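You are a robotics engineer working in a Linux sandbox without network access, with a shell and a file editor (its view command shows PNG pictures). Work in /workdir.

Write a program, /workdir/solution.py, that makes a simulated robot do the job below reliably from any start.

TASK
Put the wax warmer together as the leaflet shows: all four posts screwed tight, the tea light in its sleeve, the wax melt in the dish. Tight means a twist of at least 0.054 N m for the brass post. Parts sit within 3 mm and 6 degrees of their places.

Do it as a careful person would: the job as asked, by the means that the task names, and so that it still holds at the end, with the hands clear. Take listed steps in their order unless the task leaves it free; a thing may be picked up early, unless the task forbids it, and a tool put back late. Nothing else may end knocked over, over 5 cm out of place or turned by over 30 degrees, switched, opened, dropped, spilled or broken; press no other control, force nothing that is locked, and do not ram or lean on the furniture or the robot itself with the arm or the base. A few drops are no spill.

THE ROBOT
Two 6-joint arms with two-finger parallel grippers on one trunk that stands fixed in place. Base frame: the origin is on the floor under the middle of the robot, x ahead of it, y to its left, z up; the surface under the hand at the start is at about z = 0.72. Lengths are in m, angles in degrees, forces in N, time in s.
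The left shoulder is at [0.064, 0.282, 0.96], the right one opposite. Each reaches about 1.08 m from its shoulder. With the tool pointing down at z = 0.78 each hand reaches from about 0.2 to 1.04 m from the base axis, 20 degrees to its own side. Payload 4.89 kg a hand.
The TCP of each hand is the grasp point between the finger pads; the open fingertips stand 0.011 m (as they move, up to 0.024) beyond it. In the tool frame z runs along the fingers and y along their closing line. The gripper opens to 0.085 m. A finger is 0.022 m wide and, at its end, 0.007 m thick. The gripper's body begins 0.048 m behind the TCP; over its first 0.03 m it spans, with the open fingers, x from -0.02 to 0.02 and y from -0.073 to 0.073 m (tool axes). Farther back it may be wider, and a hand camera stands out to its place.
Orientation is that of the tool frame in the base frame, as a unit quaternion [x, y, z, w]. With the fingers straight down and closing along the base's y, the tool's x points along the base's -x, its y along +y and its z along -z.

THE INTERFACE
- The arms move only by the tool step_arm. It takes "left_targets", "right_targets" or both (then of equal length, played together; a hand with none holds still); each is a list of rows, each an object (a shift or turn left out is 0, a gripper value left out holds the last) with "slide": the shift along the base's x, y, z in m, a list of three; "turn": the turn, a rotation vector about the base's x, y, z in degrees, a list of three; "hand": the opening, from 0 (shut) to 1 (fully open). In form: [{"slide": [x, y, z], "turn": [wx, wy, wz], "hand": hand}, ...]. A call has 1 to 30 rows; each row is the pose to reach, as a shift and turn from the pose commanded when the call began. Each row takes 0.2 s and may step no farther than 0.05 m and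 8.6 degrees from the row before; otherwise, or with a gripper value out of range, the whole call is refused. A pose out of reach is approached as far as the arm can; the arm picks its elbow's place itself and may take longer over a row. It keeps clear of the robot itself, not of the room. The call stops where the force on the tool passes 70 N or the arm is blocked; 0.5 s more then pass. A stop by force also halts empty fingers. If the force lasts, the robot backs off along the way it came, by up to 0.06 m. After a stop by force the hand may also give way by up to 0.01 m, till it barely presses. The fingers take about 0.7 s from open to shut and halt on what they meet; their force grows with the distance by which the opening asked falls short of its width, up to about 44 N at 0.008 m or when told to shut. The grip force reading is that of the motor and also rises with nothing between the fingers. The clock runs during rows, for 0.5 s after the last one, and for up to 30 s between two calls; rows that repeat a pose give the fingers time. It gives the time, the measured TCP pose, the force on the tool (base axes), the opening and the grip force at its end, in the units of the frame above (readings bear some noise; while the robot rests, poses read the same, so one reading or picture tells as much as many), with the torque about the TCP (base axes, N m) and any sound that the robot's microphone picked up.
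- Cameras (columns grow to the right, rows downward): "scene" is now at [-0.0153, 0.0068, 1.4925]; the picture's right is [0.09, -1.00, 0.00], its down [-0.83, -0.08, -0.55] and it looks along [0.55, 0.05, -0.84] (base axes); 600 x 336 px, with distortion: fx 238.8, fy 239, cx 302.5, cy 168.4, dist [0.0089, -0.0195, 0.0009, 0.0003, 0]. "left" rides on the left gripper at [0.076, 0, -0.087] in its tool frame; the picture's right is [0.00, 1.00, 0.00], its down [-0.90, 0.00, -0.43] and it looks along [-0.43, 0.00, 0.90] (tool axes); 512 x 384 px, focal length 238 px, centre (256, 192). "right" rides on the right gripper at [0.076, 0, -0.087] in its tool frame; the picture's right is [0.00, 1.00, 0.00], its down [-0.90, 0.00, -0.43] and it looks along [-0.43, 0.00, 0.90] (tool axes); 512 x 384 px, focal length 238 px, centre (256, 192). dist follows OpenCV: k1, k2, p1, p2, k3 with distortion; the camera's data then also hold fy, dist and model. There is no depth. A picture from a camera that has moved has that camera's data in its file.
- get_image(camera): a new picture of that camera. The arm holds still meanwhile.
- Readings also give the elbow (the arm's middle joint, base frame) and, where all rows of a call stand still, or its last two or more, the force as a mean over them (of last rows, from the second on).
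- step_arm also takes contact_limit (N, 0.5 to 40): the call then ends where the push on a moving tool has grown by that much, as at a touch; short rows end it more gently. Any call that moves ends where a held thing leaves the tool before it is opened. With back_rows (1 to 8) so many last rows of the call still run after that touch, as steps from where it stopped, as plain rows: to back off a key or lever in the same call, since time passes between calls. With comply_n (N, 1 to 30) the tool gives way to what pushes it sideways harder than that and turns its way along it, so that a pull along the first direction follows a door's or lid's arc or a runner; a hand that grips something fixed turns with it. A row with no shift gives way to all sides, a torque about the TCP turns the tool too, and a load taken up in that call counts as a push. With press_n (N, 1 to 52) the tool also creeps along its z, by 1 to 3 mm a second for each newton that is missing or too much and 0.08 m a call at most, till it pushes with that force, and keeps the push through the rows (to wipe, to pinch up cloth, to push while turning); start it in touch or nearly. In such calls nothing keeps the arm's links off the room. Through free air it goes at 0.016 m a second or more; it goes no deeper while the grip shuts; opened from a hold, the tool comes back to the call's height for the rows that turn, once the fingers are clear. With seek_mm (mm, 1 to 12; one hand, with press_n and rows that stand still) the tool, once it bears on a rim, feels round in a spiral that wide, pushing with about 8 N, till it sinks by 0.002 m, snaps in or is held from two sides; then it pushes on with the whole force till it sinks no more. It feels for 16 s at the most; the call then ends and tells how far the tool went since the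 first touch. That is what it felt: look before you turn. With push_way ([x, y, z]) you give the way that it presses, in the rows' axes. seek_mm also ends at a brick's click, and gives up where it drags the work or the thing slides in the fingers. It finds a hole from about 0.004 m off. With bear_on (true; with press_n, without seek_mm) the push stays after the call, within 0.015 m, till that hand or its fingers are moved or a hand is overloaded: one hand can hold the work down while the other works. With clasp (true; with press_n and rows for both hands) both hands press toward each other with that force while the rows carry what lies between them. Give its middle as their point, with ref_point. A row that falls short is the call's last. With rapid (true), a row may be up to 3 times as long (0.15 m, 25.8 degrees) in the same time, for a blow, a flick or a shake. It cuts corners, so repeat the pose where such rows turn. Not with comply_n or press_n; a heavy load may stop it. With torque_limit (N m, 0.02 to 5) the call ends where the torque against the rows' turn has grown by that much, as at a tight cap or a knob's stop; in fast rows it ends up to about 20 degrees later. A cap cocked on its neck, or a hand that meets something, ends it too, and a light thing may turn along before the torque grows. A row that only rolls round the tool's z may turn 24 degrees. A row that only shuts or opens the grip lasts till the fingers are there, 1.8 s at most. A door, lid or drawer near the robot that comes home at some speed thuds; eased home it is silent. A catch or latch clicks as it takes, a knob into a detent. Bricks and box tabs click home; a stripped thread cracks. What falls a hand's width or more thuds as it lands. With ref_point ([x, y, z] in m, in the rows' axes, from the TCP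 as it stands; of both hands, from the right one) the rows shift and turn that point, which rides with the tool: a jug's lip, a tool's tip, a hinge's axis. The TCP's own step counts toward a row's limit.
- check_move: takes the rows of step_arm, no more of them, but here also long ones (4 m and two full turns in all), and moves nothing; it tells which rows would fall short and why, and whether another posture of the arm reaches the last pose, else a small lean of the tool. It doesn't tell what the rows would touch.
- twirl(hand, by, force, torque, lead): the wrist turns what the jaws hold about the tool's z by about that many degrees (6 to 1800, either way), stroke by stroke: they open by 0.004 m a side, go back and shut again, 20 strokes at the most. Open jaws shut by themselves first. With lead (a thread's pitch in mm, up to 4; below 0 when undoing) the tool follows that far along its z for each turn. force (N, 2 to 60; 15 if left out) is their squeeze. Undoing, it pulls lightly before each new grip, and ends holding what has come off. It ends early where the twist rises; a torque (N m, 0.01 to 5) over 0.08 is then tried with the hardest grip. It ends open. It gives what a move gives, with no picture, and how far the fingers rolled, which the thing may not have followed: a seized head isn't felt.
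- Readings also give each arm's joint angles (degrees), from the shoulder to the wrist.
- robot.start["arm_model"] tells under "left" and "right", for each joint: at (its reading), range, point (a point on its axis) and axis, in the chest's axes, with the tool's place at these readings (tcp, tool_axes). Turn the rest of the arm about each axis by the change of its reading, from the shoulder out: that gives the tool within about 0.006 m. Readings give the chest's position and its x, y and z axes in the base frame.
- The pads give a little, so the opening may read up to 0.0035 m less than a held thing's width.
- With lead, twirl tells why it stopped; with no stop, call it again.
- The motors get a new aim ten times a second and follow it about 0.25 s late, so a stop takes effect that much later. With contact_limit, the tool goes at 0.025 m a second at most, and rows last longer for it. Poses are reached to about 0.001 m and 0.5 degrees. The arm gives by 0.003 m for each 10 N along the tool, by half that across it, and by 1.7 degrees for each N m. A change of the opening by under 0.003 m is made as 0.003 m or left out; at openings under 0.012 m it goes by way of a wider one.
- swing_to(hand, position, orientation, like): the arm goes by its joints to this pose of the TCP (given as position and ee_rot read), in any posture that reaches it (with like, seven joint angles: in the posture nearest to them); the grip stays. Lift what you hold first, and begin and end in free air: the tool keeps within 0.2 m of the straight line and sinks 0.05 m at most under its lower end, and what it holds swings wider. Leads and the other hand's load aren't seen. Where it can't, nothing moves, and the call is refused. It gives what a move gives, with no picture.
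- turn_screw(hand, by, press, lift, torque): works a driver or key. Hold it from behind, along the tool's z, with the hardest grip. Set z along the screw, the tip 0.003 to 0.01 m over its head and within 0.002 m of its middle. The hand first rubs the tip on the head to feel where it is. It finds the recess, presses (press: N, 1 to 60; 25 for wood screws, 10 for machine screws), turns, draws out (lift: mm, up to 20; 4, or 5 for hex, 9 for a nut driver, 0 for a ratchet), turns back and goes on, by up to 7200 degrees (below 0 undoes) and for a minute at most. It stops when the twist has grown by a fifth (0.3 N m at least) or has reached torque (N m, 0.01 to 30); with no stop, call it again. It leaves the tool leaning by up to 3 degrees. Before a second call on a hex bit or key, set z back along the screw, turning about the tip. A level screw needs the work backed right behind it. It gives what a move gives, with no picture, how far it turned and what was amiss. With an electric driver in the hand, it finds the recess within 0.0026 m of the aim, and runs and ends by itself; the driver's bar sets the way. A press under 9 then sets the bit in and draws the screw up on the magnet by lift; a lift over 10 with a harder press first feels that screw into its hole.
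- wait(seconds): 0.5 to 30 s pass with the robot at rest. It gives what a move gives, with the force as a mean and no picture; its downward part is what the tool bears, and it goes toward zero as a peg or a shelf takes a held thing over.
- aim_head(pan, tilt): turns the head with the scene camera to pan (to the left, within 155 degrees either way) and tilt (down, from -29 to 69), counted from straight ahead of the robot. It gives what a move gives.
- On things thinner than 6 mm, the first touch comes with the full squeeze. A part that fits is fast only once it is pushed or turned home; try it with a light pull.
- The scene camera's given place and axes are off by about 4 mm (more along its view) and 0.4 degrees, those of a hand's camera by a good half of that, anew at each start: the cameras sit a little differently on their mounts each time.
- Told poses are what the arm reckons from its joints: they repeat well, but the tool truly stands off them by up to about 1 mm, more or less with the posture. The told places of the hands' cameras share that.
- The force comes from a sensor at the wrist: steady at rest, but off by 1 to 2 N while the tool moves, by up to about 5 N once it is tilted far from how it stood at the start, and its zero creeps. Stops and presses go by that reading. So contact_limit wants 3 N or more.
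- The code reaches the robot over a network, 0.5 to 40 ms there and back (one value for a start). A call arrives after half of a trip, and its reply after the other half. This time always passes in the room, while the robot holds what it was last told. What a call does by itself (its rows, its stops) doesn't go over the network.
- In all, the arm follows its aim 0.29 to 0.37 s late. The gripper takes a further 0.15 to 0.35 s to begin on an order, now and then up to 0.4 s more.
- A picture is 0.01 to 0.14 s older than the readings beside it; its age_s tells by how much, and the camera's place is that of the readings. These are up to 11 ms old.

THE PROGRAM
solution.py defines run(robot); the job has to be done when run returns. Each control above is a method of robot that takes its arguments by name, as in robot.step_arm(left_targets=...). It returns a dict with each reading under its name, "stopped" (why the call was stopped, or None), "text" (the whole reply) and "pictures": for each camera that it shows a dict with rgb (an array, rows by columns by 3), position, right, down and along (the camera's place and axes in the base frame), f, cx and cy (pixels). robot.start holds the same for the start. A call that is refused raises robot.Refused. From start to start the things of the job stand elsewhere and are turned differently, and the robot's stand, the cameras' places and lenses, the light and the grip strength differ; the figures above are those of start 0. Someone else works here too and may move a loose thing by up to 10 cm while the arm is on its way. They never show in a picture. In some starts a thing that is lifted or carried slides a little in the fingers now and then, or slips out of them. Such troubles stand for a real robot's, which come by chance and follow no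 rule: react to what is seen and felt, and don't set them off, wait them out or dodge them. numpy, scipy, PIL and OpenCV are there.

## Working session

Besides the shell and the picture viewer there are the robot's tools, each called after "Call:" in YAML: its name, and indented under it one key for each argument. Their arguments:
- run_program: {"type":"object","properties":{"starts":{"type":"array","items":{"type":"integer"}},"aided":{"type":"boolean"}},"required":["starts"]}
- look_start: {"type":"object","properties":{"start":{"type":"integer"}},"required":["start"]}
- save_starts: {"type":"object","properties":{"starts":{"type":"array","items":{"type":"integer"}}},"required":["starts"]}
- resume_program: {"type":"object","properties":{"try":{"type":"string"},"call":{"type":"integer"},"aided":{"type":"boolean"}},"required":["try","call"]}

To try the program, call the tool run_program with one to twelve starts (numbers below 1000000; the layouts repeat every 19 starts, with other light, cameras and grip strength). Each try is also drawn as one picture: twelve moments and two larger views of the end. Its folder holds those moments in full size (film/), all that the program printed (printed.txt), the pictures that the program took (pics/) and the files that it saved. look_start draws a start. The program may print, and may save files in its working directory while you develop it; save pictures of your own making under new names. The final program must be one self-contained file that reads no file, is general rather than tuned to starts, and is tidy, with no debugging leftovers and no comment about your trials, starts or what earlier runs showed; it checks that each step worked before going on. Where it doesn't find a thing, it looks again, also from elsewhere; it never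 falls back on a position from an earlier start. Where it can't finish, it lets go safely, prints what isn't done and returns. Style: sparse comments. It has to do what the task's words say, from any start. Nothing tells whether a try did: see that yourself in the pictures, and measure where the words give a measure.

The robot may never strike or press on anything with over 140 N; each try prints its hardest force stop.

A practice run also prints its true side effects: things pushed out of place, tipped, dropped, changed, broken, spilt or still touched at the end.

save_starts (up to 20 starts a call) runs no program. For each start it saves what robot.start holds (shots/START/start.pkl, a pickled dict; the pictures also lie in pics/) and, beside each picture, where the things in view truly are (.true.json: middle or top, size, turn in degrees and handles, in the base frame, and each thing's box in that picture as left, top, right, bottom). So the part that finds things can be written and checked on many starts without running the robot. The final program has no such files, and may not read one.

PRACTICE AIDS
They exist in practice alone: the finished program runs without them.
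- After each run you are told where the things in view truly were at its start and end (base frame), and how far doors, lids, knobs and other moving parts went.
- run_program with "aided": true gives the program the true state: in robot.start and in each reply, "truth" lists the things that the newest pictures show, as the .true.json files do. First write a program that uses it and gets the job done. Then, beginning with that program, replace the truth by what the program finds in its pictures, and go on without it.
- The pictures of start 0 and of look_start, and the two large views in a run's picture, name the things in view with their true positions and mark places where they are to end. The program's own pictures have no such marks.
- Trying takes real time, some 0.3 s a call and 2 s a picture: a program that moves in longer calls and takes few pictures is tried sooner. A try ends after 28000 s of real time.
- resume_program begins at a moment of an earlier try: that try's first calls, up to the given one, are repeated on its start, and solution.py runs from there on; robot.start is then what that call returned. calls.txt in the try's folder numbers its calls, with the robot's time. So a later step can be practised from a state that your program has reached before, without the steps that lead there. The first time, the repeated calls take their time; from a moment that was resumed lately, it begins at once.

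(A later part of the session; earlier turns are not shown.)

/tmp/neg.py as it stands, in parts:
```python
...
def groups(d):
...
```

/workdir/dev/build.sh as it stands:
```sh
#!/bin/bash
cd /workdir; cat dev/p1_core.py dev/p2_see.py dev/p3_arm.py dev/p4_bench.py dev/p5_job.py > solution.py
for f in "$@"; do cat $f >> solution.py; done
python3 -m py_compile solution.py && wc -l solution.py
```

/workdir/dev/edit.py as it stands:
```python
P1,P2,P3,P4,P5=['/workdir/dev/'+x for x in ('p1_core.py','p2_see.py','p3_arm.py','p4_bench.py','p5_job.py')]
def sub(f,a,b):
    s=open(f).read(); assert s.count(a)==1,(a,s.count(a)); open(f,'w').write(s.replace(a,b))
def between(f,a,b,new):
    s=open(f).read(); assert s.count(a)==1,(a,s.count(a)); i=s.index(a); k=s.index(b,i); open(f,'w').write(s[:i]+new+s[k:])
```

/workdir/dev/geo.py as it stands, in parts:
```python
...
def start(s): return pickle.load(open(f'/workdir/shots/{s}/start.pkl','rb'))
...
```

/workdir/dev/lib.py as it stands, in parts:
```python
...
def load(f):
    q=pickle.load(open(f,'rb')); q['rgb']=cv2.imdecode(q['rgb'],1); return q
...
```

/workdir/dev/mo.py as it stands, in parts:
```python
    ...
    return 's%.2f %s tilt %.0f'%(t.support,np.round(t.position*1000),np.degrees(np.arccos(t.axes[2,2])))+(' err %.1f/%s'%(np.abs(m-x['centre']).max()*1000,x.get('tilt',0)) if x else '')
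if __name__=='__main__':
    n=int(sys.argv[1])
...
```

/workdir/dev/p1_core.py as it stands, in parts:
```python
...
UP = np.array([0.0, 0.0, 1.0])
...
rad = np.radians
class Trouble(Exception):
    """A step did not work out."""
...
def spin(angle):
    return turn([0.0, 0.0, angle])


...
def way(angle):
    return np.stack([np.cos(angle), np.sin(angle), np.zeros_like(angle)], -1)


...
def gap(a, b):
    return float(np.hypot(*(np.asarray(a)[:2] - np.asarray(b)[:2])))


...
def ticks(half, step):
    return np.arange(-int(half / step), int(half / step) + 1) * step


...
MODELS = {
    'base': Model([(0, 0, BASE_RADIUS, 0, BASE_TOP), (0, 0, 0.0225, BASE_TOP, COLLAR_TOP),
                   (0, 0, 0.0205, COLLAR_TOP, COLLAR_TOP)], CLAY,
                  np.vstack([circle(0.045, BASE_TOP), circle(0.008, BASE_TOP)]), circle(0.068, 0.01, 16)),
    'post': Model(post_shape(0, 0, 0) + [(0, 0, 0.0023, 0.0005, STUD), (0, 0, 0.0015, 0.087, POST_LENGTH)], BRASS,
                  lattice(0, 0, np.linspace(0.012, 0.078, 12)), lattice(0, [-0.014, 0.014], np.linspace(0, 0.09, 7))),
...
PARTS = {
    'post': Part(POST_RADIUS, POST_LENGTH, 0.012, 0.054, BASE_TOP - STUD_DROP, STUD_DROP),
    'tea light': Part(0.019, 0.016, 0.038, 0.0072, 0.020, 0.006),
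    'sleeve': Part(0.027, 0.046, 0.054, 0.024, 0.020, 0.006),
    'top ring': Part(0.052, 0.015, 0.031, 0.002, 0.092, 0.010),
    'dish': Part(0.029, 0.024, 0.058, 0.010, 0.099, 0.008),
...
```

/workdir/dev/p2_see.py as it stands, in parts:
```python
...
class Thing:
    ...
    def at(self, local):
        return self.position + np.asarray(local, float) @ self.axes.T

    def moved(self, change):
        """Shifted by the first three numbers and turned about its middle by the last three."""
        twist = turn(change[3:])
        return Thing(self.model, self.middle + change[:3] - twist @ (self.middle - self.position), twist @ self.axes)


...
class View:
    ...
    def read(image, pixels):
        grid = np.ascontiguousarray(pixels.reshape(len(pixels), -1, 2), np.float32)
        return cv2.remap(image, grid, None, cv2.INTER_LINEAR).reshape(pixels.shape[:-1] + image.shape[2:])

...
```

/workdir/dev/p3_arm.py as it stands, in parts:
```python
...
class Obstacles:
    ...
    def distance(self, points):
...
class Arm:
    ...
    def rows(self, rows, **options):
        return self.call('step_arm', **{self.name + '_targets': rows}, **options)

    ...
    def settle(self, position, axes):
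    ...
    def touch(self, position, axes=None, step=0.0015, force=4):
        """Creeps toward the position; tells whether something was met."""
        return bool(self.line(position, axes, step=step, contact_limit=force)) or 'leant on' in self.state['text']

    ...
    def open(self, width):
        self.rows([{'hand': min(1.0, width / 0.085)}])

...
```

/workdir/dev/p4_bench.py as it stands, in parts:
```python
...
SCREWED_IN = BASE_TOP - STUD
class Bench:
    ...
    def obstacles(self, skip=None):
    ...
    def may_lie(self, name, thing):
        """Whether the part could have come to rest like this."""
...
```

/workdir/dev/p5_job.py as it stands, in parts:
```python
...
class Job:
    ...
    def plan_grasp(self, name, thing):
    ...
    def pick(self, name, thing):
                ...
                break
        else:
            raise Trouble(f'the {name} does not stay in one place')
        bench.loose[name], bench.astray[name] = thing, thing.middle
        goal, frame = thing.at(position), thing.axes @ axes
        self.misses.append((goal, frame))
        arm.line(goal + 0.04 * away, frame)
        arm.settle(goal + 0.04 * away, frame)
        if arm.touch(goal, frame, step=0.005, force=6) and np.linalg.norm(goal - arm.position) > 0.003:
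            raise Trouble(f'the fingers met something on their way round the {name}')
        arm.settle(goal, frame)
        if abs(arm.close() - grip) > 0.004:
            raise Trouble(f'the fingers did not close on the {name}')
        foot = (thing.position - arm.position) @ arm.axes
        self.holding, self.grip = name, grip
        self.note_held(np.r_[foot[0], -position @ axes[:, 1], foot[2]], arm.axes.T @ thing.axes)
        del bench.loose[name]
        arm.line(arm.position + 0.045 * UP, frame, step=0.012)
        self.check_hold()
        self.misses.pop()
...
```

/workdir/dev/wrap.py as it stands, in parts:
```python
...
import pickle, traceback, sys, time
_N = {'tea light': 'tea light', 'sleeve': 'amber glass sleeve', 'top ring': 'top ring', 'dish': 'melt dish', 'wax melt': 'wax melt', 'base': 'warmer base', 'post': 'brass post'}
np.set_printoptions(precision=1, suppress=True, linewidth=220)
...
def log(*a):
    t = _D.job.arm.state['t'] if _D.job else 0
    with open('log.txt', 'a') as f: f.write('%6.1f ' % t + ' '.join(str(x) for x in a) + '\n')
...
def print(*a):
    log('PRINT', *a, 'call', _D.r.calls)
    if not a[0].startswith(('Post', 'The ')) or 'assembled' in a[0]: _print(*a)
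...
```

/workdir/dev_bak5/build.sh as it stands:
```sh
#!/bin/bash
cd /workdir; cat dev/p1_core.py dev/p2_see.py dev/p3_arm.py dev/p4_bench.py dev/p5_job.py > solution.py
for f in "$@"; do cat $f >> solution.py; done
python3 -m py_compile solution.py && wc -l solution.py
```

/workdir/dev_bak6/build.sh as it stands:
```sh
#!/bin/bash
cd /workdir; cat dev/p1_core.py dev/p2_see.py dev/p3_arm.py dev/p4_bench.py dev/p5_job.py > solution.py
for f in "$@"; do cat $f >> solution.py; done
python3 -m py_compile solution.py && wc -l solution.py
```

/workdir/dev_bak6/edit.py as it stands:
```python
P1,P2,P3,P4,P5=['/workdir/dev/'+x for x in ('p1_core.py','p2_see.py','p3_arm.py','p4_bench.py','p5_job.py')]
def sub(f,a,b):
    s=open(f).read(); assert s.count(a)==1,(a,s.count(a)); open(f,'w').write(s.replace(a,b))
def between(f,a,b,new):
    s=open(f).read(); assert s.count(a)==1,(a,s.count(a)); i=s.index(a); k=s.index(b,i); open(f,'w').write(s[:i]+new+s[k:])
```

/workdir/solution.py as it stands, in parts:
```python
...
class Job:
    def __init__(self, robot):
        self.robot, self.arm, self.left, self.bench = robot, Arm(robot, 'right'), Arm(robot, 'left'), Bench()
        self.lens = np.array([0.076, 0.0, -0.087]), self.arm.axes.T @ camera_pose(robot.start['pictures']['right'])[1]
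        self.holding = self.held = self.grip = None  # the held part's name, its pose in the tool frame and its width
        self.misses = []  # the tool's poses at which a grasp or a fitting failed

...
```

View /workdir/runs/045_start132/film.png

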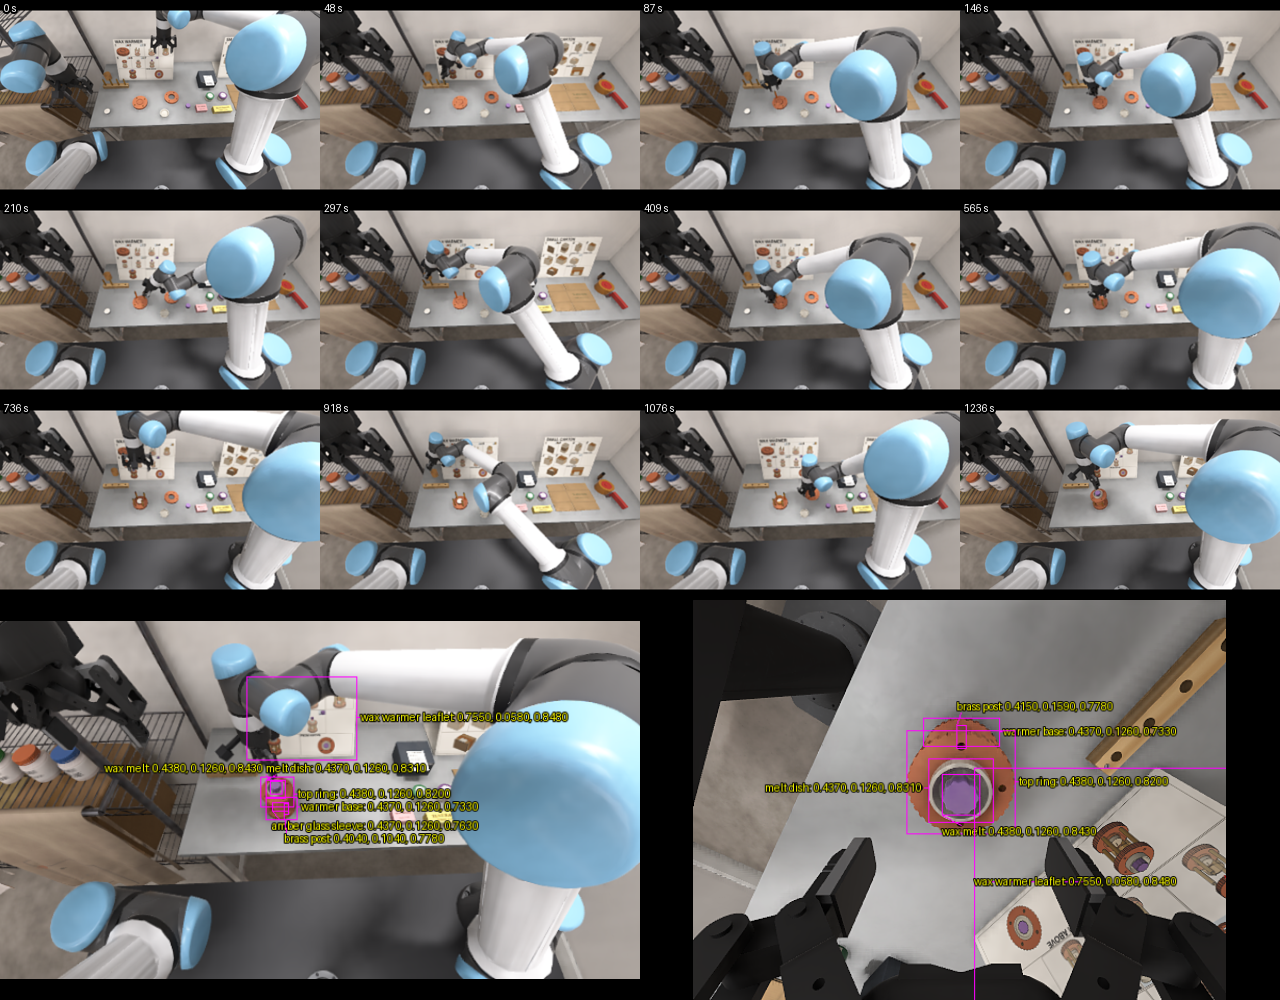

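```bash
cd /workdir; sed -n '200,372p' runs/045_start132/log.txt | grep -v "TEXT" | cut -c1-210 | grep -v "pic [0-9]"; grep -n "truth moved" runs/045_start132/log.txt | cut -c1-200
```

```text
 708.0 PRINT The tea light is in its place, 1.0 mm off. call 362
 711.1 survey wax melt 0.91 [ 1.2 -2.3  0.6] ; dish 0.58 [ 0.1 -2.   0.5] ; top ring 0.85 [ 1.5 -1.2  1. ] ; sleeve 0.27 [0.1 0.9 0.6]  
 711.1 make_room False 
 711.1 best room 0.015 tool [ 6.  2. -8.] heading 15 
 711.1 plan_grasp sleeve at [-5.3 -5.3 40.9] pitch 40 w 0.076 room 0.015 
 716.3    truth moved amber glass sleeve [0.683, 0.391, 0.743] [0.726, 0.343, 0.743] -29.0 -33.0 tilt 0
 716.3 sight sleeve s0.70 [727.9 341.4 721.2] tilt 0.0 err [ 1.9 -1.6  1.2] true tilt 0 
 716.3 sight_again sleeve s0.70 [727.9 341.4 721.2] tilt 0.0 err [ 1.9 -1.6  1.2] true tilt 0 
 716.3 best room -0.014 tool [ 7. -0. -7.] heading -1 
 716.3 best room -0.018 tool [ 7. -0. -7.] heading -1 
 716.3 plan_grasp sleeve at [-12.9 -12.9  40.2] pitch 45 w 0.063 room -0.018 
 720.8 sight sleeve s0.72 [726.1 341.8 721.5] tilt 0.0 err [ 0.1 -1.2  1.5] true tilt 0 
 720.8 sight_again sleeve s0.72 [726.1 341.8 721.5] tilt 0.0 err [ 0.1 -1.2  1.5] true tilt 0 
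 727.8 touch (True, array([-0.1,  0.2, 15.2]), [1.1, -2.1, 0.5], 0.0631) 
 727.8 PRINT Trouble: the fingers met something on their way round the sleeve. call 376
 736.0    truth moved wax warmer leaflet [0.744, 0.086, 0.848] [0.746, 0.08, 0.848] -91.0 -91.0 tilt 0
 736.0 survey wax melt 0.91 [ 1.5 -2.8  0.6] ; dish 0.65 [ 0.1 -2.5  0.5] ; top ring 0.88 [ 1.6 -1.6  1. ]  
 743.4 make_out 2 views sleeve s0.57 [727.6 341.7 720.7] tilt 0.0 err [ 1.6 -1.3  0.7] true tilt 0 cpu 5
 743.4 best room -0.014 tool [ 7. -0. -7.] heading -1 
 743.4 best room -0.018 tool [ 7. -0. -7.] heading -1 
 743.4 plan_grasp sleeve at [-12.9 -12.9  40.2] pitch 45 w 0.063 room -0.018 
 743.4 make_room False 
 743.4 best room -0.014 tool [ 7. -0. -7.] heading -1 
 743.4 best room -0.018 tool [ 7. -0. -7.] heading -1 
 743.4 plan_grasp sleeve at [-12.9 -12.9  40.2] pitch 45 w 0.063 room -0.018 
 755.0 sight_again sleeve s0.57 [727.6 341.7 720.7] tilt 0.0 err [ 1.6 -1.3  0.7] true tilt 0 
 758.5 touch (True, array([-0.5, -0.1,  7.2]), [0.8, -2.5, 0.2], 0.0631) 
 758.5 PRINT Trouble: the fingers met something on their way round the sleeve. call 393
 766.8 survey wax melt 0.82 [ 1.7 -2.4  0.6] ; dish 0.62 [ 0.3 -2.   0.5] ; top ring 0.88 [ 1.8 -1.2  1. ]  
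 774.1 make_out 2 views sleeve s0.53 [727.6 341.9 720.6] tilt 0.0 err [ 1.6 -1.1  0.6] true tilt 0 cpu 5
 774.1 best room -0.029 tool [ 2.  4. -9.] heading 61 
 774.1 best room -0.029 tool [ 2.  4. -9.] heading 61 
 774.1 plan_grasp sleeve at [-3.5 -3.5 42.5] pitch 25 w 0.063 room -0.029 
 774.1 make_room False 
 774.1 best room -0.029 tool [ 2.  4. -9.] heading 61 
 774.1 best room -0.029 tool [ 2.  4. -9.] heading 61 
 774.1 plan_grasp sleeve at [-3.5 -3.5 42.5] pitch 25 w 0.063 room -0.029 
 785.8 PRINT Trouble: stopped in row 12 (right hand): the force on the tool changed by as much as was asked; the commanded pose now lies on the row's line, as far along as the tool got. call 407
 793.5    truth moved wax warmer leaflet [0.748, 0.078, 0.848] [0.754, 0.067, 0.848] -92.0 -91.0 tilt 0
 793.5 survey wax melt 0.88 [ 1.7 -2.7  0.6] ; dish 0.56 [ 0.3 -2.1  0.5] ; top ring 0.84 [ 1.8 -1.4  1. ]  
 800.7 make_out 2 views sleeve s0.56 [727.8 341.8 720.7] tilt 0.0 err [ 1.8 -1.2  0.7] true tilt 0 cpu 5
 800.7 best room -0.029 tool [ 2.  4. -9.] heading 65 
 800.7 best room -0.030 tool [ 2.  4. -9.] heading 60 
 800.7 plan_grasp sleeve at [-3.5 -3.5 42.5] pitch 25 w 0.063 room -0.030 
 800.7 make_room False 
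 800.7 best room -0.029 tool [ 2.  4. -9.] heading 65 
 800.7 best room -0.030 tool [ 2.  4. -9.] heading 60 
 800.7 plan_grasp sleeve at [-3.5 -3.5 42.5] pitch 25 w 0.063 room -0.030 
 812.5 PRINT Trouble: stopped in row 12 (right hand): the force on the tool changed by as much as was asked; the commanded pose now lies on the row's line, as far along as the tool got. call 421
 820.1 survey wax melt 0.88 [ 1.6 -1.9  0.6] ; dish 0.59 [ 0.3 -1.7  0.5] ; top ring 0.87 [ 1.7 -1.   1. ]  
 827.3 make_out 2 views sleeve s0.53 [727.2 342.  720.6] tilt 0.0 err [ 1.2 -1.   0.6] true tilt 0 
 827.3 best room -0.027 tool [ 2.  4. -9.] heading 64 
 827.3 best room -0.028 tool [ 2.  4. -9.] heading 64 
 827.3 plan_grasp sleeve at [-3.5 -3.5 42.5] pitch 25 w 0.063 room -0.028 
 827.3 make_room False 
 827.3 best room -0.027 tool [ 2.  4. -9.] heading 64 
 827.3 best room -0.028 tool [ 2.  4. -9.] heading 64 
 827.3 plan_grasp sleeve at [-3.5 -3.5 42.5] pitch 25 w 0.063 room -0.028 
 827.3 PRINT Trouble: there is no free path. call 434
 840.5 survey wax melt 0.85 [ 1.9 -2.9  0.6] ; dish 0.59 [ 0.3 -2.4  0.5] ; top ring 0.84 [ 1.9 -1.6  1. ]  
 847.5 make_out 2 views sleeve s0.56 [727.5 341.8 720.6] tilt 0.0 err [ 1.5 -1.2  0.6] true tilt 0 
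 847.5 best room -0.028 tool [ 2.  4. -9.] heading 64 
 847.5 best room -0.028 tool [ 2.  4. -9.] heading 64 
 847.5 plan_grasp sleeve at [-3.5 -3.5 42.5] pitch 25 w 0.063 room -0.028 
 847.5 make_room False 
 847.5 best room -0.028 tool [ 2.  4. -9.] heading 64 
 847.5 best room -0.028 tool [ 2.  4. -9.] heading 64 
 847.5 plan_grasp sleeve at [-3.5 -3.5 42.5] pitch 25 w 0.063 room -0.028 
 847.5 PRINT Trouble: there is no free path. call 447
 859.9 survey wax melt 0.82 [ 1.7 -2.7  0.6] ; dish 0.58 [ 0.2 -2.3  0.5] ; top ring 0.82 [ 1.8 -1.4  1. ]  
 867.0 make_out 2 views sleeve s0.55 [727.6 341.7 720.7] tilt 0.0 err [ 1.6 -1.3  0.7] true tilt 0 
 867.0 best room -0.029 tool [ 2.  4. -9.] heading 61 
 867.0 best room -0.029 tool [ 2.  4. -9.] heading 61 
 867.0 plan_grasp sleeve at [-3.5 -3.5 42.5] pitch 25 w 0.063 room -0.029 
 867.0 make_room False 
 867.0 best room -0.029 tool [ 2.  4. -9.] heading 61 
 867.0 best room -0.029 tool [ 2.  4. -9.] heading 61 
 867.0 plan_grasp sleeve at [-3.5 -3.5 42.5] pitch 25 w 0.063 room -0.029 
 876.8 PRINT Trouble: stopped in row 13 (right hand): the force on the tool changed by as much as was asked; the commanded pose now lies on the row's line, as far along as the tool got. call 461
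 884.4 survey wax melt 0.88 [ 1.8 -2.8  0.6] ; dish 0.65 [ 0.4 -2.3  0.5] ; top ring 0.86 [ 2.  -1.5  1. ]  
 891.2 make_out 2 views sleeve s0.53 [727.6 341.8 720.7] tilt 0.0 err [ 1.6 -1.2  0.7] true tilt 0 
 891.2 best room -0.029 tool [ 2.  4. -9.] heading 65 
 891.2 best room -0.030 tool [ 2.  4. -9.] heading 65 
 891.2 plan_grasp sleeve at [-3.5 -3.5 42.5] pitch 25 w 0.063 room -0.030 
 891.2 make_room False 
 891.2 best room -0.029 tool [ 2.  4. -9.] heading 65 
 891.2 best room -0.030 tool [ 2.  4. -9.] heading 65 
 891.2 plan_grasp sleeve at [-3.5 -3.5 42.5] pitch 25 w 0.063 room -0.030 
 900.5 sight_again sleeve s0.53 [727.6 341.8 720.7] tilt 0.0 err [ 1.6 -1.2  0.7] true tilt 0 
 908.0 touch (False, array([-0. ,  0.5,  0.7]), [-1.3, -2.4, 0.4], 0.0631) 
 913.4 close (0.0536, 20.2) 
 913.4 STOP stopped in row 6 (right hand): the held thing left the tool; the commanded pose is now the measured one call 486
 915.1 PRINT Trouble: the sleeve has left the fingers. call 486
 926.2    truth moved amber glass sleeve [0.726, 0.343, 0.743] [0.713, 0.345, 0.743] -33.0 -37.0 tilt 0
 926.2 survey wax melt 0.91 [ 1.2 -2.5  0.6] ; dish 0.57 [ 0.  -2.1  0.5] ; top ring 0.85 [ 1.5 -1.3  1. ]  
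 933.0 make_out 2 views sleeve s0.60 [713.8 343.8 720.5] tilt 0.0 err [ 0.8 -1.2  0.5] true tilt 0 
 933.0 best room -0.009 tool [ 6. -0. -8.] heading -1 
 933.0 best room -0.005 tool [ 7. -0. -7.] heading -3 
 933.0 plan_grasp sleeve at [-12.9 -12.9  40.2] pitch 45 w 0.063 room -0.005 
 933.0 make_room False 
 933.0 best room -0.009 tool [ 6. -0. -8.] heading -1 
 933.0 best room -0.005 tool [ 7. -0. -7.] heading -3 
 933.0 plan_grasp sleeve at [-12.9 -12.9  40.2] pitch 45 w 0.063 room -0.005 
 942.4 sight_again sleeve s0.60 [713.8 343.8 720.5] tilt 0.0 err [ 0.8 -1.2  0.5] true tilt 0 
 950.1 touch (False, array([-0.1,  0.2, -0. ]), [1.0, -2.5, 1.1], 0.0631) 
 955.6 close (0.0532, 20.2) 
 957.5 pick sleeve 
 957.5 best room 0.032 tool [ 7. -2. -7.] heading -20 
 966.8 touch (True, array([-0.1,  0.2,  6.2]), [0.7, -1.2, 2.0], 0.0532) 
 969.9 set_down () 
 972.7    truth moved amber glass sleeve [0.713, 0.345, 0.743] [0.48, 0.284, 0.743] -37.0 -54.0 tilt 0
 972.7 survey wax melt 0.91 [ 1.7 -3.4  0.6] ; dish 0.61 [ 0.2 -2.7  0.6] ; top ring 0.87 [ 1.9 -1.8  1. ]  
 987.3 make_out 3 views sleeve s0.87 [480.7 282.7 721. ] tilt 0.0 err [ 0.7 -1.3  1. ] true tilt 0 cpu 9
 987.3 best room 0.056 tool [  0.  -0. -10.] heading -23 
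 987.3 plan_grasp sleeve at [ 0.   0.  43.6] pitch 0 w 0.076 room 0.056 
 987.3 make_room False 
 987.3 best room 0.056 tool [  0.  -0. -10.] heading -23 
 987.3 plan_grasp sleeve at [ 0.   0.  43.6] pitch 0 w 0.076 room 0.056 
 998.7 sight_again sleeve s0.87 [480.7 282.7 721. ] tilt 0.0 err [ 0.7 -1.3  1. ] true tilt 0 
1006.4 touch (False, array([-0.4,  0.1, -0.5]), [0.2, -1.3, 1.0], 0.0764) 
1012.1 close (0.0536, 19.9) 
1013.9 pick sleeve 
1013.9 best room 0.002 tool [ -0.  -0. -10.] heading -11 
1017.6    truth moved amber glass sleeve [0.48, 0.284, 0.743] [0.459, 0.122, 0.87] -54.0 -41.0 tilt 1
1017.6 sight base s0.66 [437.8 125.  720.5] tilt 0.0 err [ 0.8 -1.   0.5] true tilt 0 yaw 0 
1030.3 touch (False, array([-0.8,  0.2,  0.8]), [1.3, -1.3, -0.5], 0.0532) 
1034.9 touch (True, array([-0. ,  0.1,  5.8]), [1.2, -1.0, 0.7], 0.0532) 
1039.0 place None 
1040.6    truth moved amber glass sleeve [0.459, 0.122, 0.87] [0.437, 0.126, 0.763] -41.0 -44.0 tilt 0
1040.6 survey wax melt 0.85 [ 1.5 -2.1  0.6] ; dish 0.59 [ 0.1 -2.   0.6] ; top ring 0.88 [ 1.7 -1.   1. ]  
1054.8 in_seat sleeve s0.74 [437.7 124.9 740.8] tilt 0.2 err [ 0.6 -1.   0.8] true tilt 0 
1054.8 PRINT The sleeve is in its place, 0.4 mm off. call 564
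188: 667.2    truth moved tea light [0.378, 0.343, 0.728] [0.453, 0.124, 0.856] 66.0 27.0 tilt 0
194: 693.1    truth moved tea light [0.453, 0.124, 0.856] [0.437, 0.126, 0.748] 27.0 26.0 tilt 0
207: 716.3    truth moved amber glass sleeve [0.683, 0.391, 0.743] [0.726, 0.343, 0.743] -29.0 -33.0 tilt 0
219: 736.0    truth moved wax warmer leaflet [0.744, 0.086, 0.848] [0.746, 0.08, 0.848] -91.0 -91.0 tilt 0
249: 793.5    truth moved wax warmer leaflet [0.748, 0.078, 0.848] [0.754, 0.067, 0.848] -92.0 -91.0 tilt 0
320: 926.2    truth moved amber glass sleeve [0.726, 0.343, 0.743] [0.713, 0.345, 0.743] -33.0 -37.0 tilt 0
341: 972.7    truth moved amber glass sleeve [0.713, 0.345, 0.743] [0.48, 0.284, 0.743] -37.0 -54.0 tilt 0
359:1017.6    truth moved amber glass sleeve [0.48, 0.284, 0.743] [0.459, 0.122, 0.87] -54.0 -41.0 tilt 1
365:1040.6    truth moved amber glass sleeve [0.459, 0.122, 0.87] [0.437, 0.126, 0.763] -41.0 -44.0 tilt 0
385:1079.8    truth moved top ring [0.477, -0.095, 0.727] [0.479, 0.118, 0.855] -75.0 -101.0 tilt 0
391:1101.4    truth moved top ring [0.479, 0.118, 0.855] [0.438, 0.126, 0.82] -101.0 -101.0 tilt 0
411:1139.5    truth moved melt dish [0.348, -0.037, 0.732] [0.461, 0.122, 0.865] 167.0 127.0 tilt 0
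417:1161.9    truth moved melt dish [0.461, 0.122, 0.865] [0.437, 0.126, 0.831] 127.0 127.0 tilt 0
437:1200.1    truth moved wax melt [0.401, -0.202, 0.73] [0.44, 0.138, 0.876] -88.0 -88.0 tilt 0
443:1220.1    truth moved wax melt [0.44, 0.138, 0.876] [0.438, 0.126, 0.843] -88.0 -88.0 tilt 0
```

```bash
cd /workdir; ls shots | tr '\n' ' '; ls shots/0 shots/0/pics; python3 - <<'EOF'
import glob,re,os,collections
# how often was a resting part moved by someone else in logged runs
n=0; moved=collections.Counter(); rows=[]
for d in sorted(glob.glob('runs/04[2-5]_start*'))+sorted(glob.glob('runs/03[0-9]_start*')):
    f=d+'/log.txt'
    if not os.path.exists(f): continue
    L=open(f).read().split('\n')
    if not any('find_rack (' in l for l in L): continue
    n+=1; first={}
    for l in L:
        m=re.search(r'truth moved ([a-z ]+) \[(.*?)\] \[(.*?)\]',l)
        if m:
            a,b=[eval('['+x+']') for x in m.groups()[1:]]; k=m.group(1)
            dist=((a[0]-b[0])**2+(a[1]-b[1])**2)**.5
            if (k not in first or k=='warmer base') and abs(a[2]-b[2])<0.001 and 0.02<dist<0.11 and 'leaflet' not in k:
                moved[k]+=1; rows.append((d[5:],k,round(dist,3),round(b[0]-a[0],3),round(b[1]-a[1],3)))
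            first[k]=1
print(n,moved); print(rows)
EOF
```

```text
0 1 10 11 12 13 14 15 16 17 18 2 20 3 31 32 33 34 35 36 37 38 39 4 40 41 42 43 44 45 46 47 48 49 5 58 6 62 63 64 65 66 67 68 69 7 70 71 72 73 74 75 76 77 78 79 8 87 9 shots/0:
pics
start.pkl

shots/0/pics:
000_left.json
000_left.png
000_left.true.json
000_right.json
000_right.png
000_right.true.json
000_scene.json
000_scene.png
000_scene.true.json
53 Counter({'top ring': 4, 'melt dish': 3, 'wax melt': 3, 'amber glass sleeve': 2, 'warmer base': 2, 'tea light': 1})
[('042_start109', 'melt dish', 0.073, 0.039, 0.062), ('042_start118', 'wax melt', 0.084, 0.033, -0.077), ('042_start119', 'tea light', 0.069, -0.065, -0.022), ('044_start124', 'melt dish', 0.09, 0.024, -0.087), ('044_start125', 'melt dish', 0.028, 0.021, 0.018), ('044_start126', 'top ring', 0.053, -0.051, -0.014), ('044_start130', 'top ring', 0.045, 0.006, 0.045), ('045_start132', 'amber glass sleeve', 0.064, 0.043, -0.048), ('045_start133', 'wax melt', 0.068, -0.013, -0.067), ('030_start58', 'top ring', 0.056, -0.007, -0.056), ('030_start62', 'warmer base', 0.097, -0.042, -0.087), ('030_start76', 'amber glass sleeve', 0.065, -0.062, -0.018), ('036_start21', 'warmer base', 0.052, -0.011, -0.051), ('036_start25', 'top ring', 0.079, 0.064, 0.047), ('036_start26', 'wax melt', 0.072, -0.028, 0.066)]
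```

```bash
cd /workdir; cat > dev/mc.py <<'EOF'
import sys,glob,json,pickle,os,re
import numpy as np
src=''.join(open('/workdir/dev/'+x).read() for x in ('p1_core.py','p2_see.py','p3_arm.py','p4_bench.py','p5_job.py'))
exec(src)
N={'tea light':'tea light','amber glass sleeve':'sleeve','top ring':'top ring','melt dish':'dish','wax melt':'wax melt'}
def layout(k):
    T={}; posts=[]
    for s in range(k,100,19):
        for f in glob.glob(f'/workdir/shots/{s}/pics/*.true.json'):
            d=json.load(open(f)); d=d if isinstance(d,list) else d.get('truth',d.get('things'))
            for t in d:
                if t['name']=='brass post': posts.append(t['centre'])
                elif s==k or t['name'] not in T: T[t['name']]=t
    return T,np.array(posts)
class R:
    def __init__(s): s.start=pickle.load(open('/workdir/shots/0/start.pkl','rb'))
    def check_move(s,**k): return {'text':''}
def job(k,side='right'):
    T,posts=layout(k); j=Job(R()); b=j.bench
    if side=='left': j.arm=j.left
    p=np.unique(posts.round(3),axis=0)
    b.rack=Thing(MODELS['rack'],np.array([p[:,0].mean(),p[:,1].max()-0.072,0.72]),np.eye(3))
    t=T['wax warmer leaflet']; yaw=rad(t['yaw']+90)
    b.leaflet=Thing(MODELS['leaflet'],np.r_[t['centre'][:2],0.72]-0.093*way(np.array(yaw)),spin(yaw))
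    t=T['warmer base']; b.base=Thing(MODELS['base'],np.r_[t['centre'][:2],0.72],spin(rad(t['yaw']+45)))
    b.stock=[]; b.posts={h:SCREWED_IN for h in range(4)}
    for a,n in N.items(): b.loose[n]=Thing(MODELS[n],np.r_[T[a]['centre'][:2],0.72],spin(rad(T[a]['yaw']+45)))
    return j
def room(j,n,t):
    try: return j.plan_grasp(n,t).room
    except NoWay: return -0.099
if __name__=='__main__':
    from multiprocessing import Pool
    def one(k):
        j=job(k); l=job(k,'left'); b=j.bench; rng=np.random.default_rng(k); out=[]
        for n in list(PARTS)[1:]:
            t0=b.loose[n]; r0=room(j,n,t0); bad=[]; cnt=0
            for _ in range(200):
                t=replace(t0,position=t0.position+rng.uniform(0.045,0.1)*way(np.array(rng.uniform(0,6.28))))
                if b.obstacles(n).distance(t.position+0.01*UP)<PARTS[n].radius+0.005 or not b.may_lie(n,t): continue
                if min(gap(t.position,b.leaflet.at([x,y,0])) for x in (0,0.05,0.1,0.15) for y in ticks(0.21,0.01))<PARTS[n].radius+0.01: continue
                cnt+=1; r=room(j,n,t)
                if r<-0.003: bad.append((round(r,3),round(room(l,n,t),3),tuple((t.position-b.rack.position)[:2].round(2).tolist())))
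                if cnt==6: break
            out.append((k,n,round(r0,3),cnt,bad)); del b.loose[n]; del l.bench.loose[n]
        return out
    res=sum(Pool(os.cpu_count()).map(one,range(19)),[])
    print(sum(r[3] for r in res),sum(len(r[4]) for r in res))
    for r in res:
        if r[4] or r[2]<0.005: print(str(r).replace('np.float64',''))
EOF
nproc; time timeout 570 python3 dev/mc.py 2>&1 | tail -30
```

```text
2
570 14
(3, 'sleeve', (0.011), 6, [((-0.019), -0.099, (0.18, 0.06)), ((-0.018), -0.099, (0.19, 0.08)), ((-0.014), -0.099, (0.14, 0.05))])
(11, 'tea light', (-0.008), 6, [(-0.099, -0.099, (0.15, 0.09)), (-0.099, (-0.02), (0.11, 0.11)), (-0.099, (-0.011), (0.09, 0.12)), (-0.099, -0.099, (0.14, 0.08)), (-0.099, -0.099, (0.13, 0.08)), (-0.099, (-0.029), (0.12, 0.09))])
(14, 'tea light', (0.024), 6, [((-0.01), -0.099, (0.14, -0.0))])
(18, 'sleeve', (0.014), 6, [(-0.099, (-0.014), (0.19, 0.09)), (-0.099, (-0.01), (0.18, 0.08)), ((-0.027), (-0.028), (0.14, 0.03)), ((-0.028), (-0.028), (0.14, 0.03))])
real	1m37.186s
user	2m51.066s
sys	0m11.139s
```

```bash
cd /workdir; cat > /tmp/ed.py <<'EOF'
exec(open('/workdir/dev/edit.py').read())
sub(P5,"""        if arm.touch(goal, frame, step=0.005, force=6) and np.linalg.norm(goal - arm.position) > 0.003:
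            raise Trouble(f'the fingers met something on their way round the {name}')
        arm.settle(goal, frame)
""","""        short = arm.touch(goal, frame, step=0.005, force=6) * np.linalg.norm(goal - arm.position)
        if short < 0.003:
            arm.settle(goal, frame)
        elif short > 0.011 or name != 'sleeve':  # only the sleeve is tall enough to be taken higher up
            raise Trouble(f'the fingers met something on their way round the {name}')
""")
EOF
python3 /tmp/ed.py; dev/build.sh dev/wrap.py
```

```text
1622 solution.py
```

Call:
run_program:
  starts: [132]
  aided: true

```text
start 132: the program ran to its end; ended at 917 s after 497 calls; force stops 0; side effects: none; picture: runs/046_start132/film.png
truly, at the start (base frame, m): warmer base middle [0.439, 0.128, 0.733], turned 169.0 degrees; tea light middle [0.378, 0.343, 0.728], turned 66.0 degrees; amber glass sleeve middle [0.683, 0.391, 0.743], turned -29.0 degrees; top ring middle [0.477, -0.095, 0.727], turned -75.0 degrees; melt dish middle [0.348, -0.037, 0.732], turned 167.0 degrees; wax melt middle [0.401, -0.202, 0.73], turned -88.0 degrees; brass post middle [0.59, 0.387, 0.769], turned -90.0 degrees; brass post middle [0.59, 0.339, 0.769], turned -90.0 degrees; brass post middle [0.59, 0.291, 0.769], turned -90.0 degrees; brass post middle [0.59, 0.243, 0.769], turned -90.0 degrees; wax warmer leaflet middle [0.744, 0.088, 0.848], turned -91.0 degrees; address label middle [0.568, -0.365, 0.795], turned -90.0 degrees; label feeder middle [0.606, -0.365, 0.757], turned -90.0 degrees; wax melt box middle [0.375, -0.285, 0.736], turned -88.0 degrees; cedar candle tin middle [0.46, -0.36, 0.741], turned -90.0 degrees
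truly, at the end (base frame, m): warmer base middle [0.44, 0.128, 0.733], turned 171.0 degrees; tea light middle [0.439, 0.128, 0.748], turned 28.0 degrees; amber glass sleeve middle [0.44, 0.127, 0.763], turned -51.0 degrees; top ring middle [0.44, 0.127, 0.82], turned -99.0 degrees; melt dish middle [0.441, 0.127, 0.831], turned 128.0 degrees; wax melt middle [0.441, 0.127, 0.843], turned -89.0 degrees; brass post middle [0.408, 0.104, 0.778], turned -97.0 degrees; brass post middle [0.417, 0.16, 0.778], turned -115.0 degrees; brass post middle [0.463, 0.095, 0.778], turned -77.0 degrees; brass post middle [0.473, 0.151, 0.778], turned -98.0 degrees; wax warmer leaflet middle [0.744, 0.088, 0.848], turned -91.0 degrees
The wax warmer is assembled.
```

```bash
cd /workdir; cat dev/res.py; sed -n '205,236p' runs/045_start132/log.txt | grep "pic [0-9]"
```

```text
# usage: res.py pkl [last-part]  -> writes /tmp/resume.py that continues the job from that picture's state
import sys,pickle,base64
q=pickle.load(open(sys.argv[1],'rb')); last=sys.argv[2] if len(sys.argv)>2 else 'wax melt'
blob=base64.b64encode(pickle.dumps((q['job'],q['lens']))).decode()
open('/tmp/resume.py','w').write('''
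import base64
def _asm(s):
    j, s.lens = pickle.loads(base64.b64decode(%r)); b = s.bench; T = lambda n, t: t and Thing(MODELS[n], *t)
    b.floor = j['floor']; b.rack = T('rack', j['rack']); b.leaflet = T('leaflet', j['leaflet']); b.base = T('base', j['base'])
    b.stock, b.posts, b.fitted, b.astray = j['stock'], j['posts'], j['fitted'], j['astray']
    b.loose = {k: T(k, t) for k, t in j['loose'].items()}
    if j['holding']:
        s.holding, s.held, s.grip, s.arm.load = j['holding'], T(j['holding'], j['held']), PARTS[j['holding']].grip, j['load']
        try:
            h = s.place(b.free_holes() if s.holding == 'post' else (None,))
            if h is not None: b.posts[h] = PARTS['post'].seat
        except Trouble as e: print('Trouble', e); s.regroup()
    if %r == 'one':
        s.persist(s.mount_post); return
    for _ in range(4 - list(b.posts.values()).count(SCREWED_IN)): s.persist(s.mount_post)
    for name in list(PARTS)[1:list(PARTS).index(%r) + 1]:
        if name not in b.fitted: s.persist(s.fit_part, name)
Job.assemble = _asm
'''%(blob,last,last))
 716.3 pic 35 pick_sight_again call 367
 720.8 pic 36 pick_sight_again call 371
 736.0 pic 37 fit_part_locate call 381
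 740.2 pic 38 inspect_close_views call 383
 743.4 pic 39 inspect_close_views call 385
 755.0 pic 40 pick_sight_again call 391
 766.8 pic 41 fit_part_locate call 398
```

```bash
cd /workdir; python3 dev/res.py runs/045_start132/037_fit_part_locate.pkl sleeve; dev/build.sh dev/wrap.py /tmp/resume.py; sed -i "s/camera_pose(robot.start\['pictures'\]\['right'\])\[1\]/np.eye(3)/" solution.py; grep -c "np.eye(3)$" solution.py; sed -n '378,383p' runs/045_start132/calls.txt | cut -c1-120
```

```text
1641 solution.py
1
378 730.7 s step_arm
379 732.9 s step_arm
380 736.0 s step_arm
381 736.0 s get_image
382 740.2 s step_arm
383 740.3 s get_image
```

Call:
resume_program:
  try: "045_start132"
  call: 380
  aided: true

```text
start 132: the program ran to its end; ended at 1001 s after 155 calls; force stops 0; side effects: none; picture: runs/047_start132/film.png
truly, at the start (base frame, m): warmer base middle [0.439, 0.128, 0.733], turned 169.0 degrees; tea light middle [0.378, 0.343, 0.728], turned 66.0 degrees; amber glass sleeve middle [0.683, 0.391, 0.743], turned -29.0 degrees; top ring middle [0.477, -0.095, 0.727], turned -75.0 degrees; melt dish middle [0.348, -0.037, 0.732], turned 167.0 degrees; wax melt middle [0.401, -0.202, 0.73], turned -88.0 degrees; brass post middle [0.59, 0.387, 0.769], turned -90.0 degrees; brass post middle [0.59, 0.339, 0.769], turned -90.0 degrees; brass post middle [0.59, 0.291, 0.769], turned -90.0 degrees; brass post middle [0.59, 0.243, 0.769], turned -90.0 degrees; wax warmer leaflet middle [0.744, 0.088, 0.848], turned -91.0 degrees; address label middle [0.568, -0.365, 0.795], turned -90.0 degrees; label feeder middle [0.606, -0.365, 0.757], turned -90.0 degrees; wax melt box middle [0.375, -0.285, 0.736], turned -88.0 degrees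; cedar candle tin middle [0.46, -0.36, 0.741], turned -90.0 degrees
truly, at the end (base frame, m): warmer base middle [0.437, 0.126, 0.733], turned 169.0 degrees; tea light middle [0.437, 0.126, 0.748], turned 26.0 degrees; amber glass sleeve middle [0.438, 0.126, 0.763], turned -44.0 degrees; top ring middle [0.477, -0.095, 0.727], turned -75.0 degrees; melt dish middle [0.348, -0.037, 0.732], turned 167.0 degrees; wax melt middle [0.401, -0.202, 0.73], turned -88.0 degrees; brass post middle [0.404, 0.104, 0.778], turned -12.0 degrees; brass post middle [0.415, 0.159, 0.778], turned -120.0 degrees; brass post middle [0.46, 0.093, 0.778], turned -71.0 degrees; brass post middle [0.471, 0.148, 0.778], turned -100.0 degrees; wax warmer leaflet middle [0.749, 0.077, 0.848], turned -92.0 degrees
Trouble: the fingers met something on their way round the sleeve.
Trouble: there is no free path.
Trouble: there is no free path.
Trouble: there is no free path.
Trouble: the sleeve has left the fingers.
The wax warmer is assembled.
```

```bash
cd /workdir; grep -v "TEXT\|pic [0-9]\|survey\|best room\|make_room" runs/047_start132/log.txt | cut -c1-170 | head -40; ls runs/047_start132/film
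```

```text
 744.4 make_out 2 views sleeve s0.57 [727.6 341.7 720.6] tilt 0.0 err [ 1.6 -1.3  0.6] true tilt 0 
 744.4 plan_grasp sleeve at [-12.9 -12.9  40.2] pitch 45 w 0.063 room -0.018 
 744.4 plan_grasp sleeve at [-12.9 -12.9  40.2] pitch 45 w 0.063 room -0.018 
 754.2 sight_again sleeve s0.57 [727.6 341.7 720.6] tilt 0.0 err [ 1.6 -1.3  0.6] true tilt 0 
 761.4 touch (True, array([-0. , -0.5, 11.1]), [0.3, -2.2, 0.9], 0.0631) 
 761.4 PRINT Trouble: the fingers met something on their way round the sleeve. call 17
 776.5 make_out 2 views sleeve s0.56 [727.8 341.8 720.7] tilt 0.0 err [ 1.8 -1.2  0.7] true tilt 0 
 776.5 plan_grasp sleeve at [-3.5 -3.5 42.5] pitch 25 w 0.063 room -0.029 
 776.5 plan_grasp sleeve at [-3.5 -3.5 42.5] pitch 25 w 0.063 room -0.029 
 776.5 PRINT Trouble: there is no free path. call 30
 796.0 make_out 2 views sleeve s0.54 [727.8 341.8 720.6] tilt 0.0 err [ 1.8 -1.2  0.6] true tilt 0 
 796.0 plan_grasp sleeve at [-3.5 -3.5 42.5] pitch 25 w 0.063 room -0.028 
 796.0 plan_grasp sleeve at [-3.5 -3.5 42.5] pitch 25 w 0.063 room -0.028 
 796.0 PRINT Trouble: there is no free path. call 43
 815.2 make_out 2 views sleeve s0.56 [727.6 341.7 720.6] tilt 0.0 err [ 1.6 -1.3  0.6] true tilt 0 
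 815.2 plan_grasp sleeve at [-3.5 -3.5 42.5] pitch 25 w 0.063 room -0.029 
 815.2 plan_grasp sleeve at [-3.5 -3.5 42.5] pitch 25 w 0.063 room -0.029 
 815.2 PRINT Trouble: there is no free path. call 56
 834.8 make_out 2 views sleeve s0.57 [727.6 341.9 720.7] tilt 0.0 err [ 1.6 -1.1  0.7] true tilt 0 
 834.8 plan_grasp sleeve at [-12.9 -12.9  40.2] pitch 45 w 0.063 room -0.018 
 834.8 plan_grasp sleeve at [-12.9 -12.9  40.2] pitch 45 w 0.063 room -0.018 
 845.3 sight_again sleeve s0.57 [727.6 341.9 720.7] tilt 0.0 err [ 1.6 -1.1  0.7] true tilt 0 
 852.7 touch (True, array([-0.1, -0.3,  3.7]), [1.0, -2.9, 0.4], 0.0631) 
 854.7 close (0.0536, 19.5) 
 854.7 STOP stopped in row 6 (right hand): the held thing left the tool; the commanded pose is now the measured one call 78
 856.5 PRINT Trouble: the sleeve has left the fingers. call 78
 865.7    truth moved amber glass sleeve [0.726, 0.343, 0.743] [0.706, 0.349, 0.743] -33.0 -34.0 tilt 0
 872.8 make_out 2 views sleeve s0.60 [707.1 347.9 720.5] tilt 0.0 err [ 1.1 -1.1  0.5] true tilt 0 
 872.8 plan_grasp sleeve at [-12.9 -12.9  40.2] pitch 45 w 0.063 room 0.001 
 872.8 plan_grasp sleeve at [-12.9 -12.9  40.2] pitch 45 w 0.063 room 0.001 
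 882.5 sight_again sleeve s0.60 [707.1 347.9 720.5] tilt 0.0 err [ 1.1 -1.1  0.5] true tilt 0 
 890.1 touch (False, array([ 0. , -0.1, -0.3]), [0.4, -3.1, 1.5], 0.0631) 
 891.9 close (0.0536, 19.9) 
 893.7 pick sleeve 
 903.7 touch (True, array([0.2, 0.3, 6.3]), [0.8, -1.3, 1.6], 0.0536) 
 906.7 set_down () 
 909.6    truth moved amber glass sleeve [0.706, 0.349, 0.743] [0.481, 0.285, 0.743] -34.0 -52.0 tilt 0
 924.2 make_out 3 views sleeve s0.87 [481.1 283.9 721. ] tilt 0.0 err [ 0.1 -1.1  1. ] true tilt 0 cpu 14
 924.2 plan_grasp sleeve at [ 0.   0.  43.6] pitch 0 w 0.076 room 0.057 
 924.2 plan_grasp sleeve at [ 0.   0.  43.6] pitch 0 w 0.076 room 0.057 
00_0s.png
01_48s.png
02_87s.png
03_114s.png
04_163s.png
05_234s.png
06_332s.png
07_455s.png
08_630s.png
09_736s.png
10_866s.png
11_1001s.png
```

```bash
cd /workdir; sed -i "s/elif short > 0.011 or name/elif short > 0.009 or name/" dev/p5_job.py; dev/build.sh; grep -c "pickle\|open(.*'w\|truth" solution.py; tail -14 solution.py; cp solution.py /workdir/dev/final_v1.py
```

```text
1537 solution.py
0
        arm.line(np.r_[arm.position[:2], max(arm.position[2], self.bench.floor + 0.24)])


def run(robot):
    job = Job(robot)
    try:
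        job.assemble()
        print('The wax warmer is assembled.')
    except (Trouble, robot.Refused) as trouble:
        posts = len(HOLES) - list(job.bench.posts.values()).count(SCREWED_IN)
        missing = [f'{posts} of the posts'] * (posts > 0)
        missing += [name for name in list(PARTS)[1:] if name not in job.bench.fitted]
        print(f'Gave up ({trouble}). Not done: {", ".join(missing)}.')
    job.withdraw()
```

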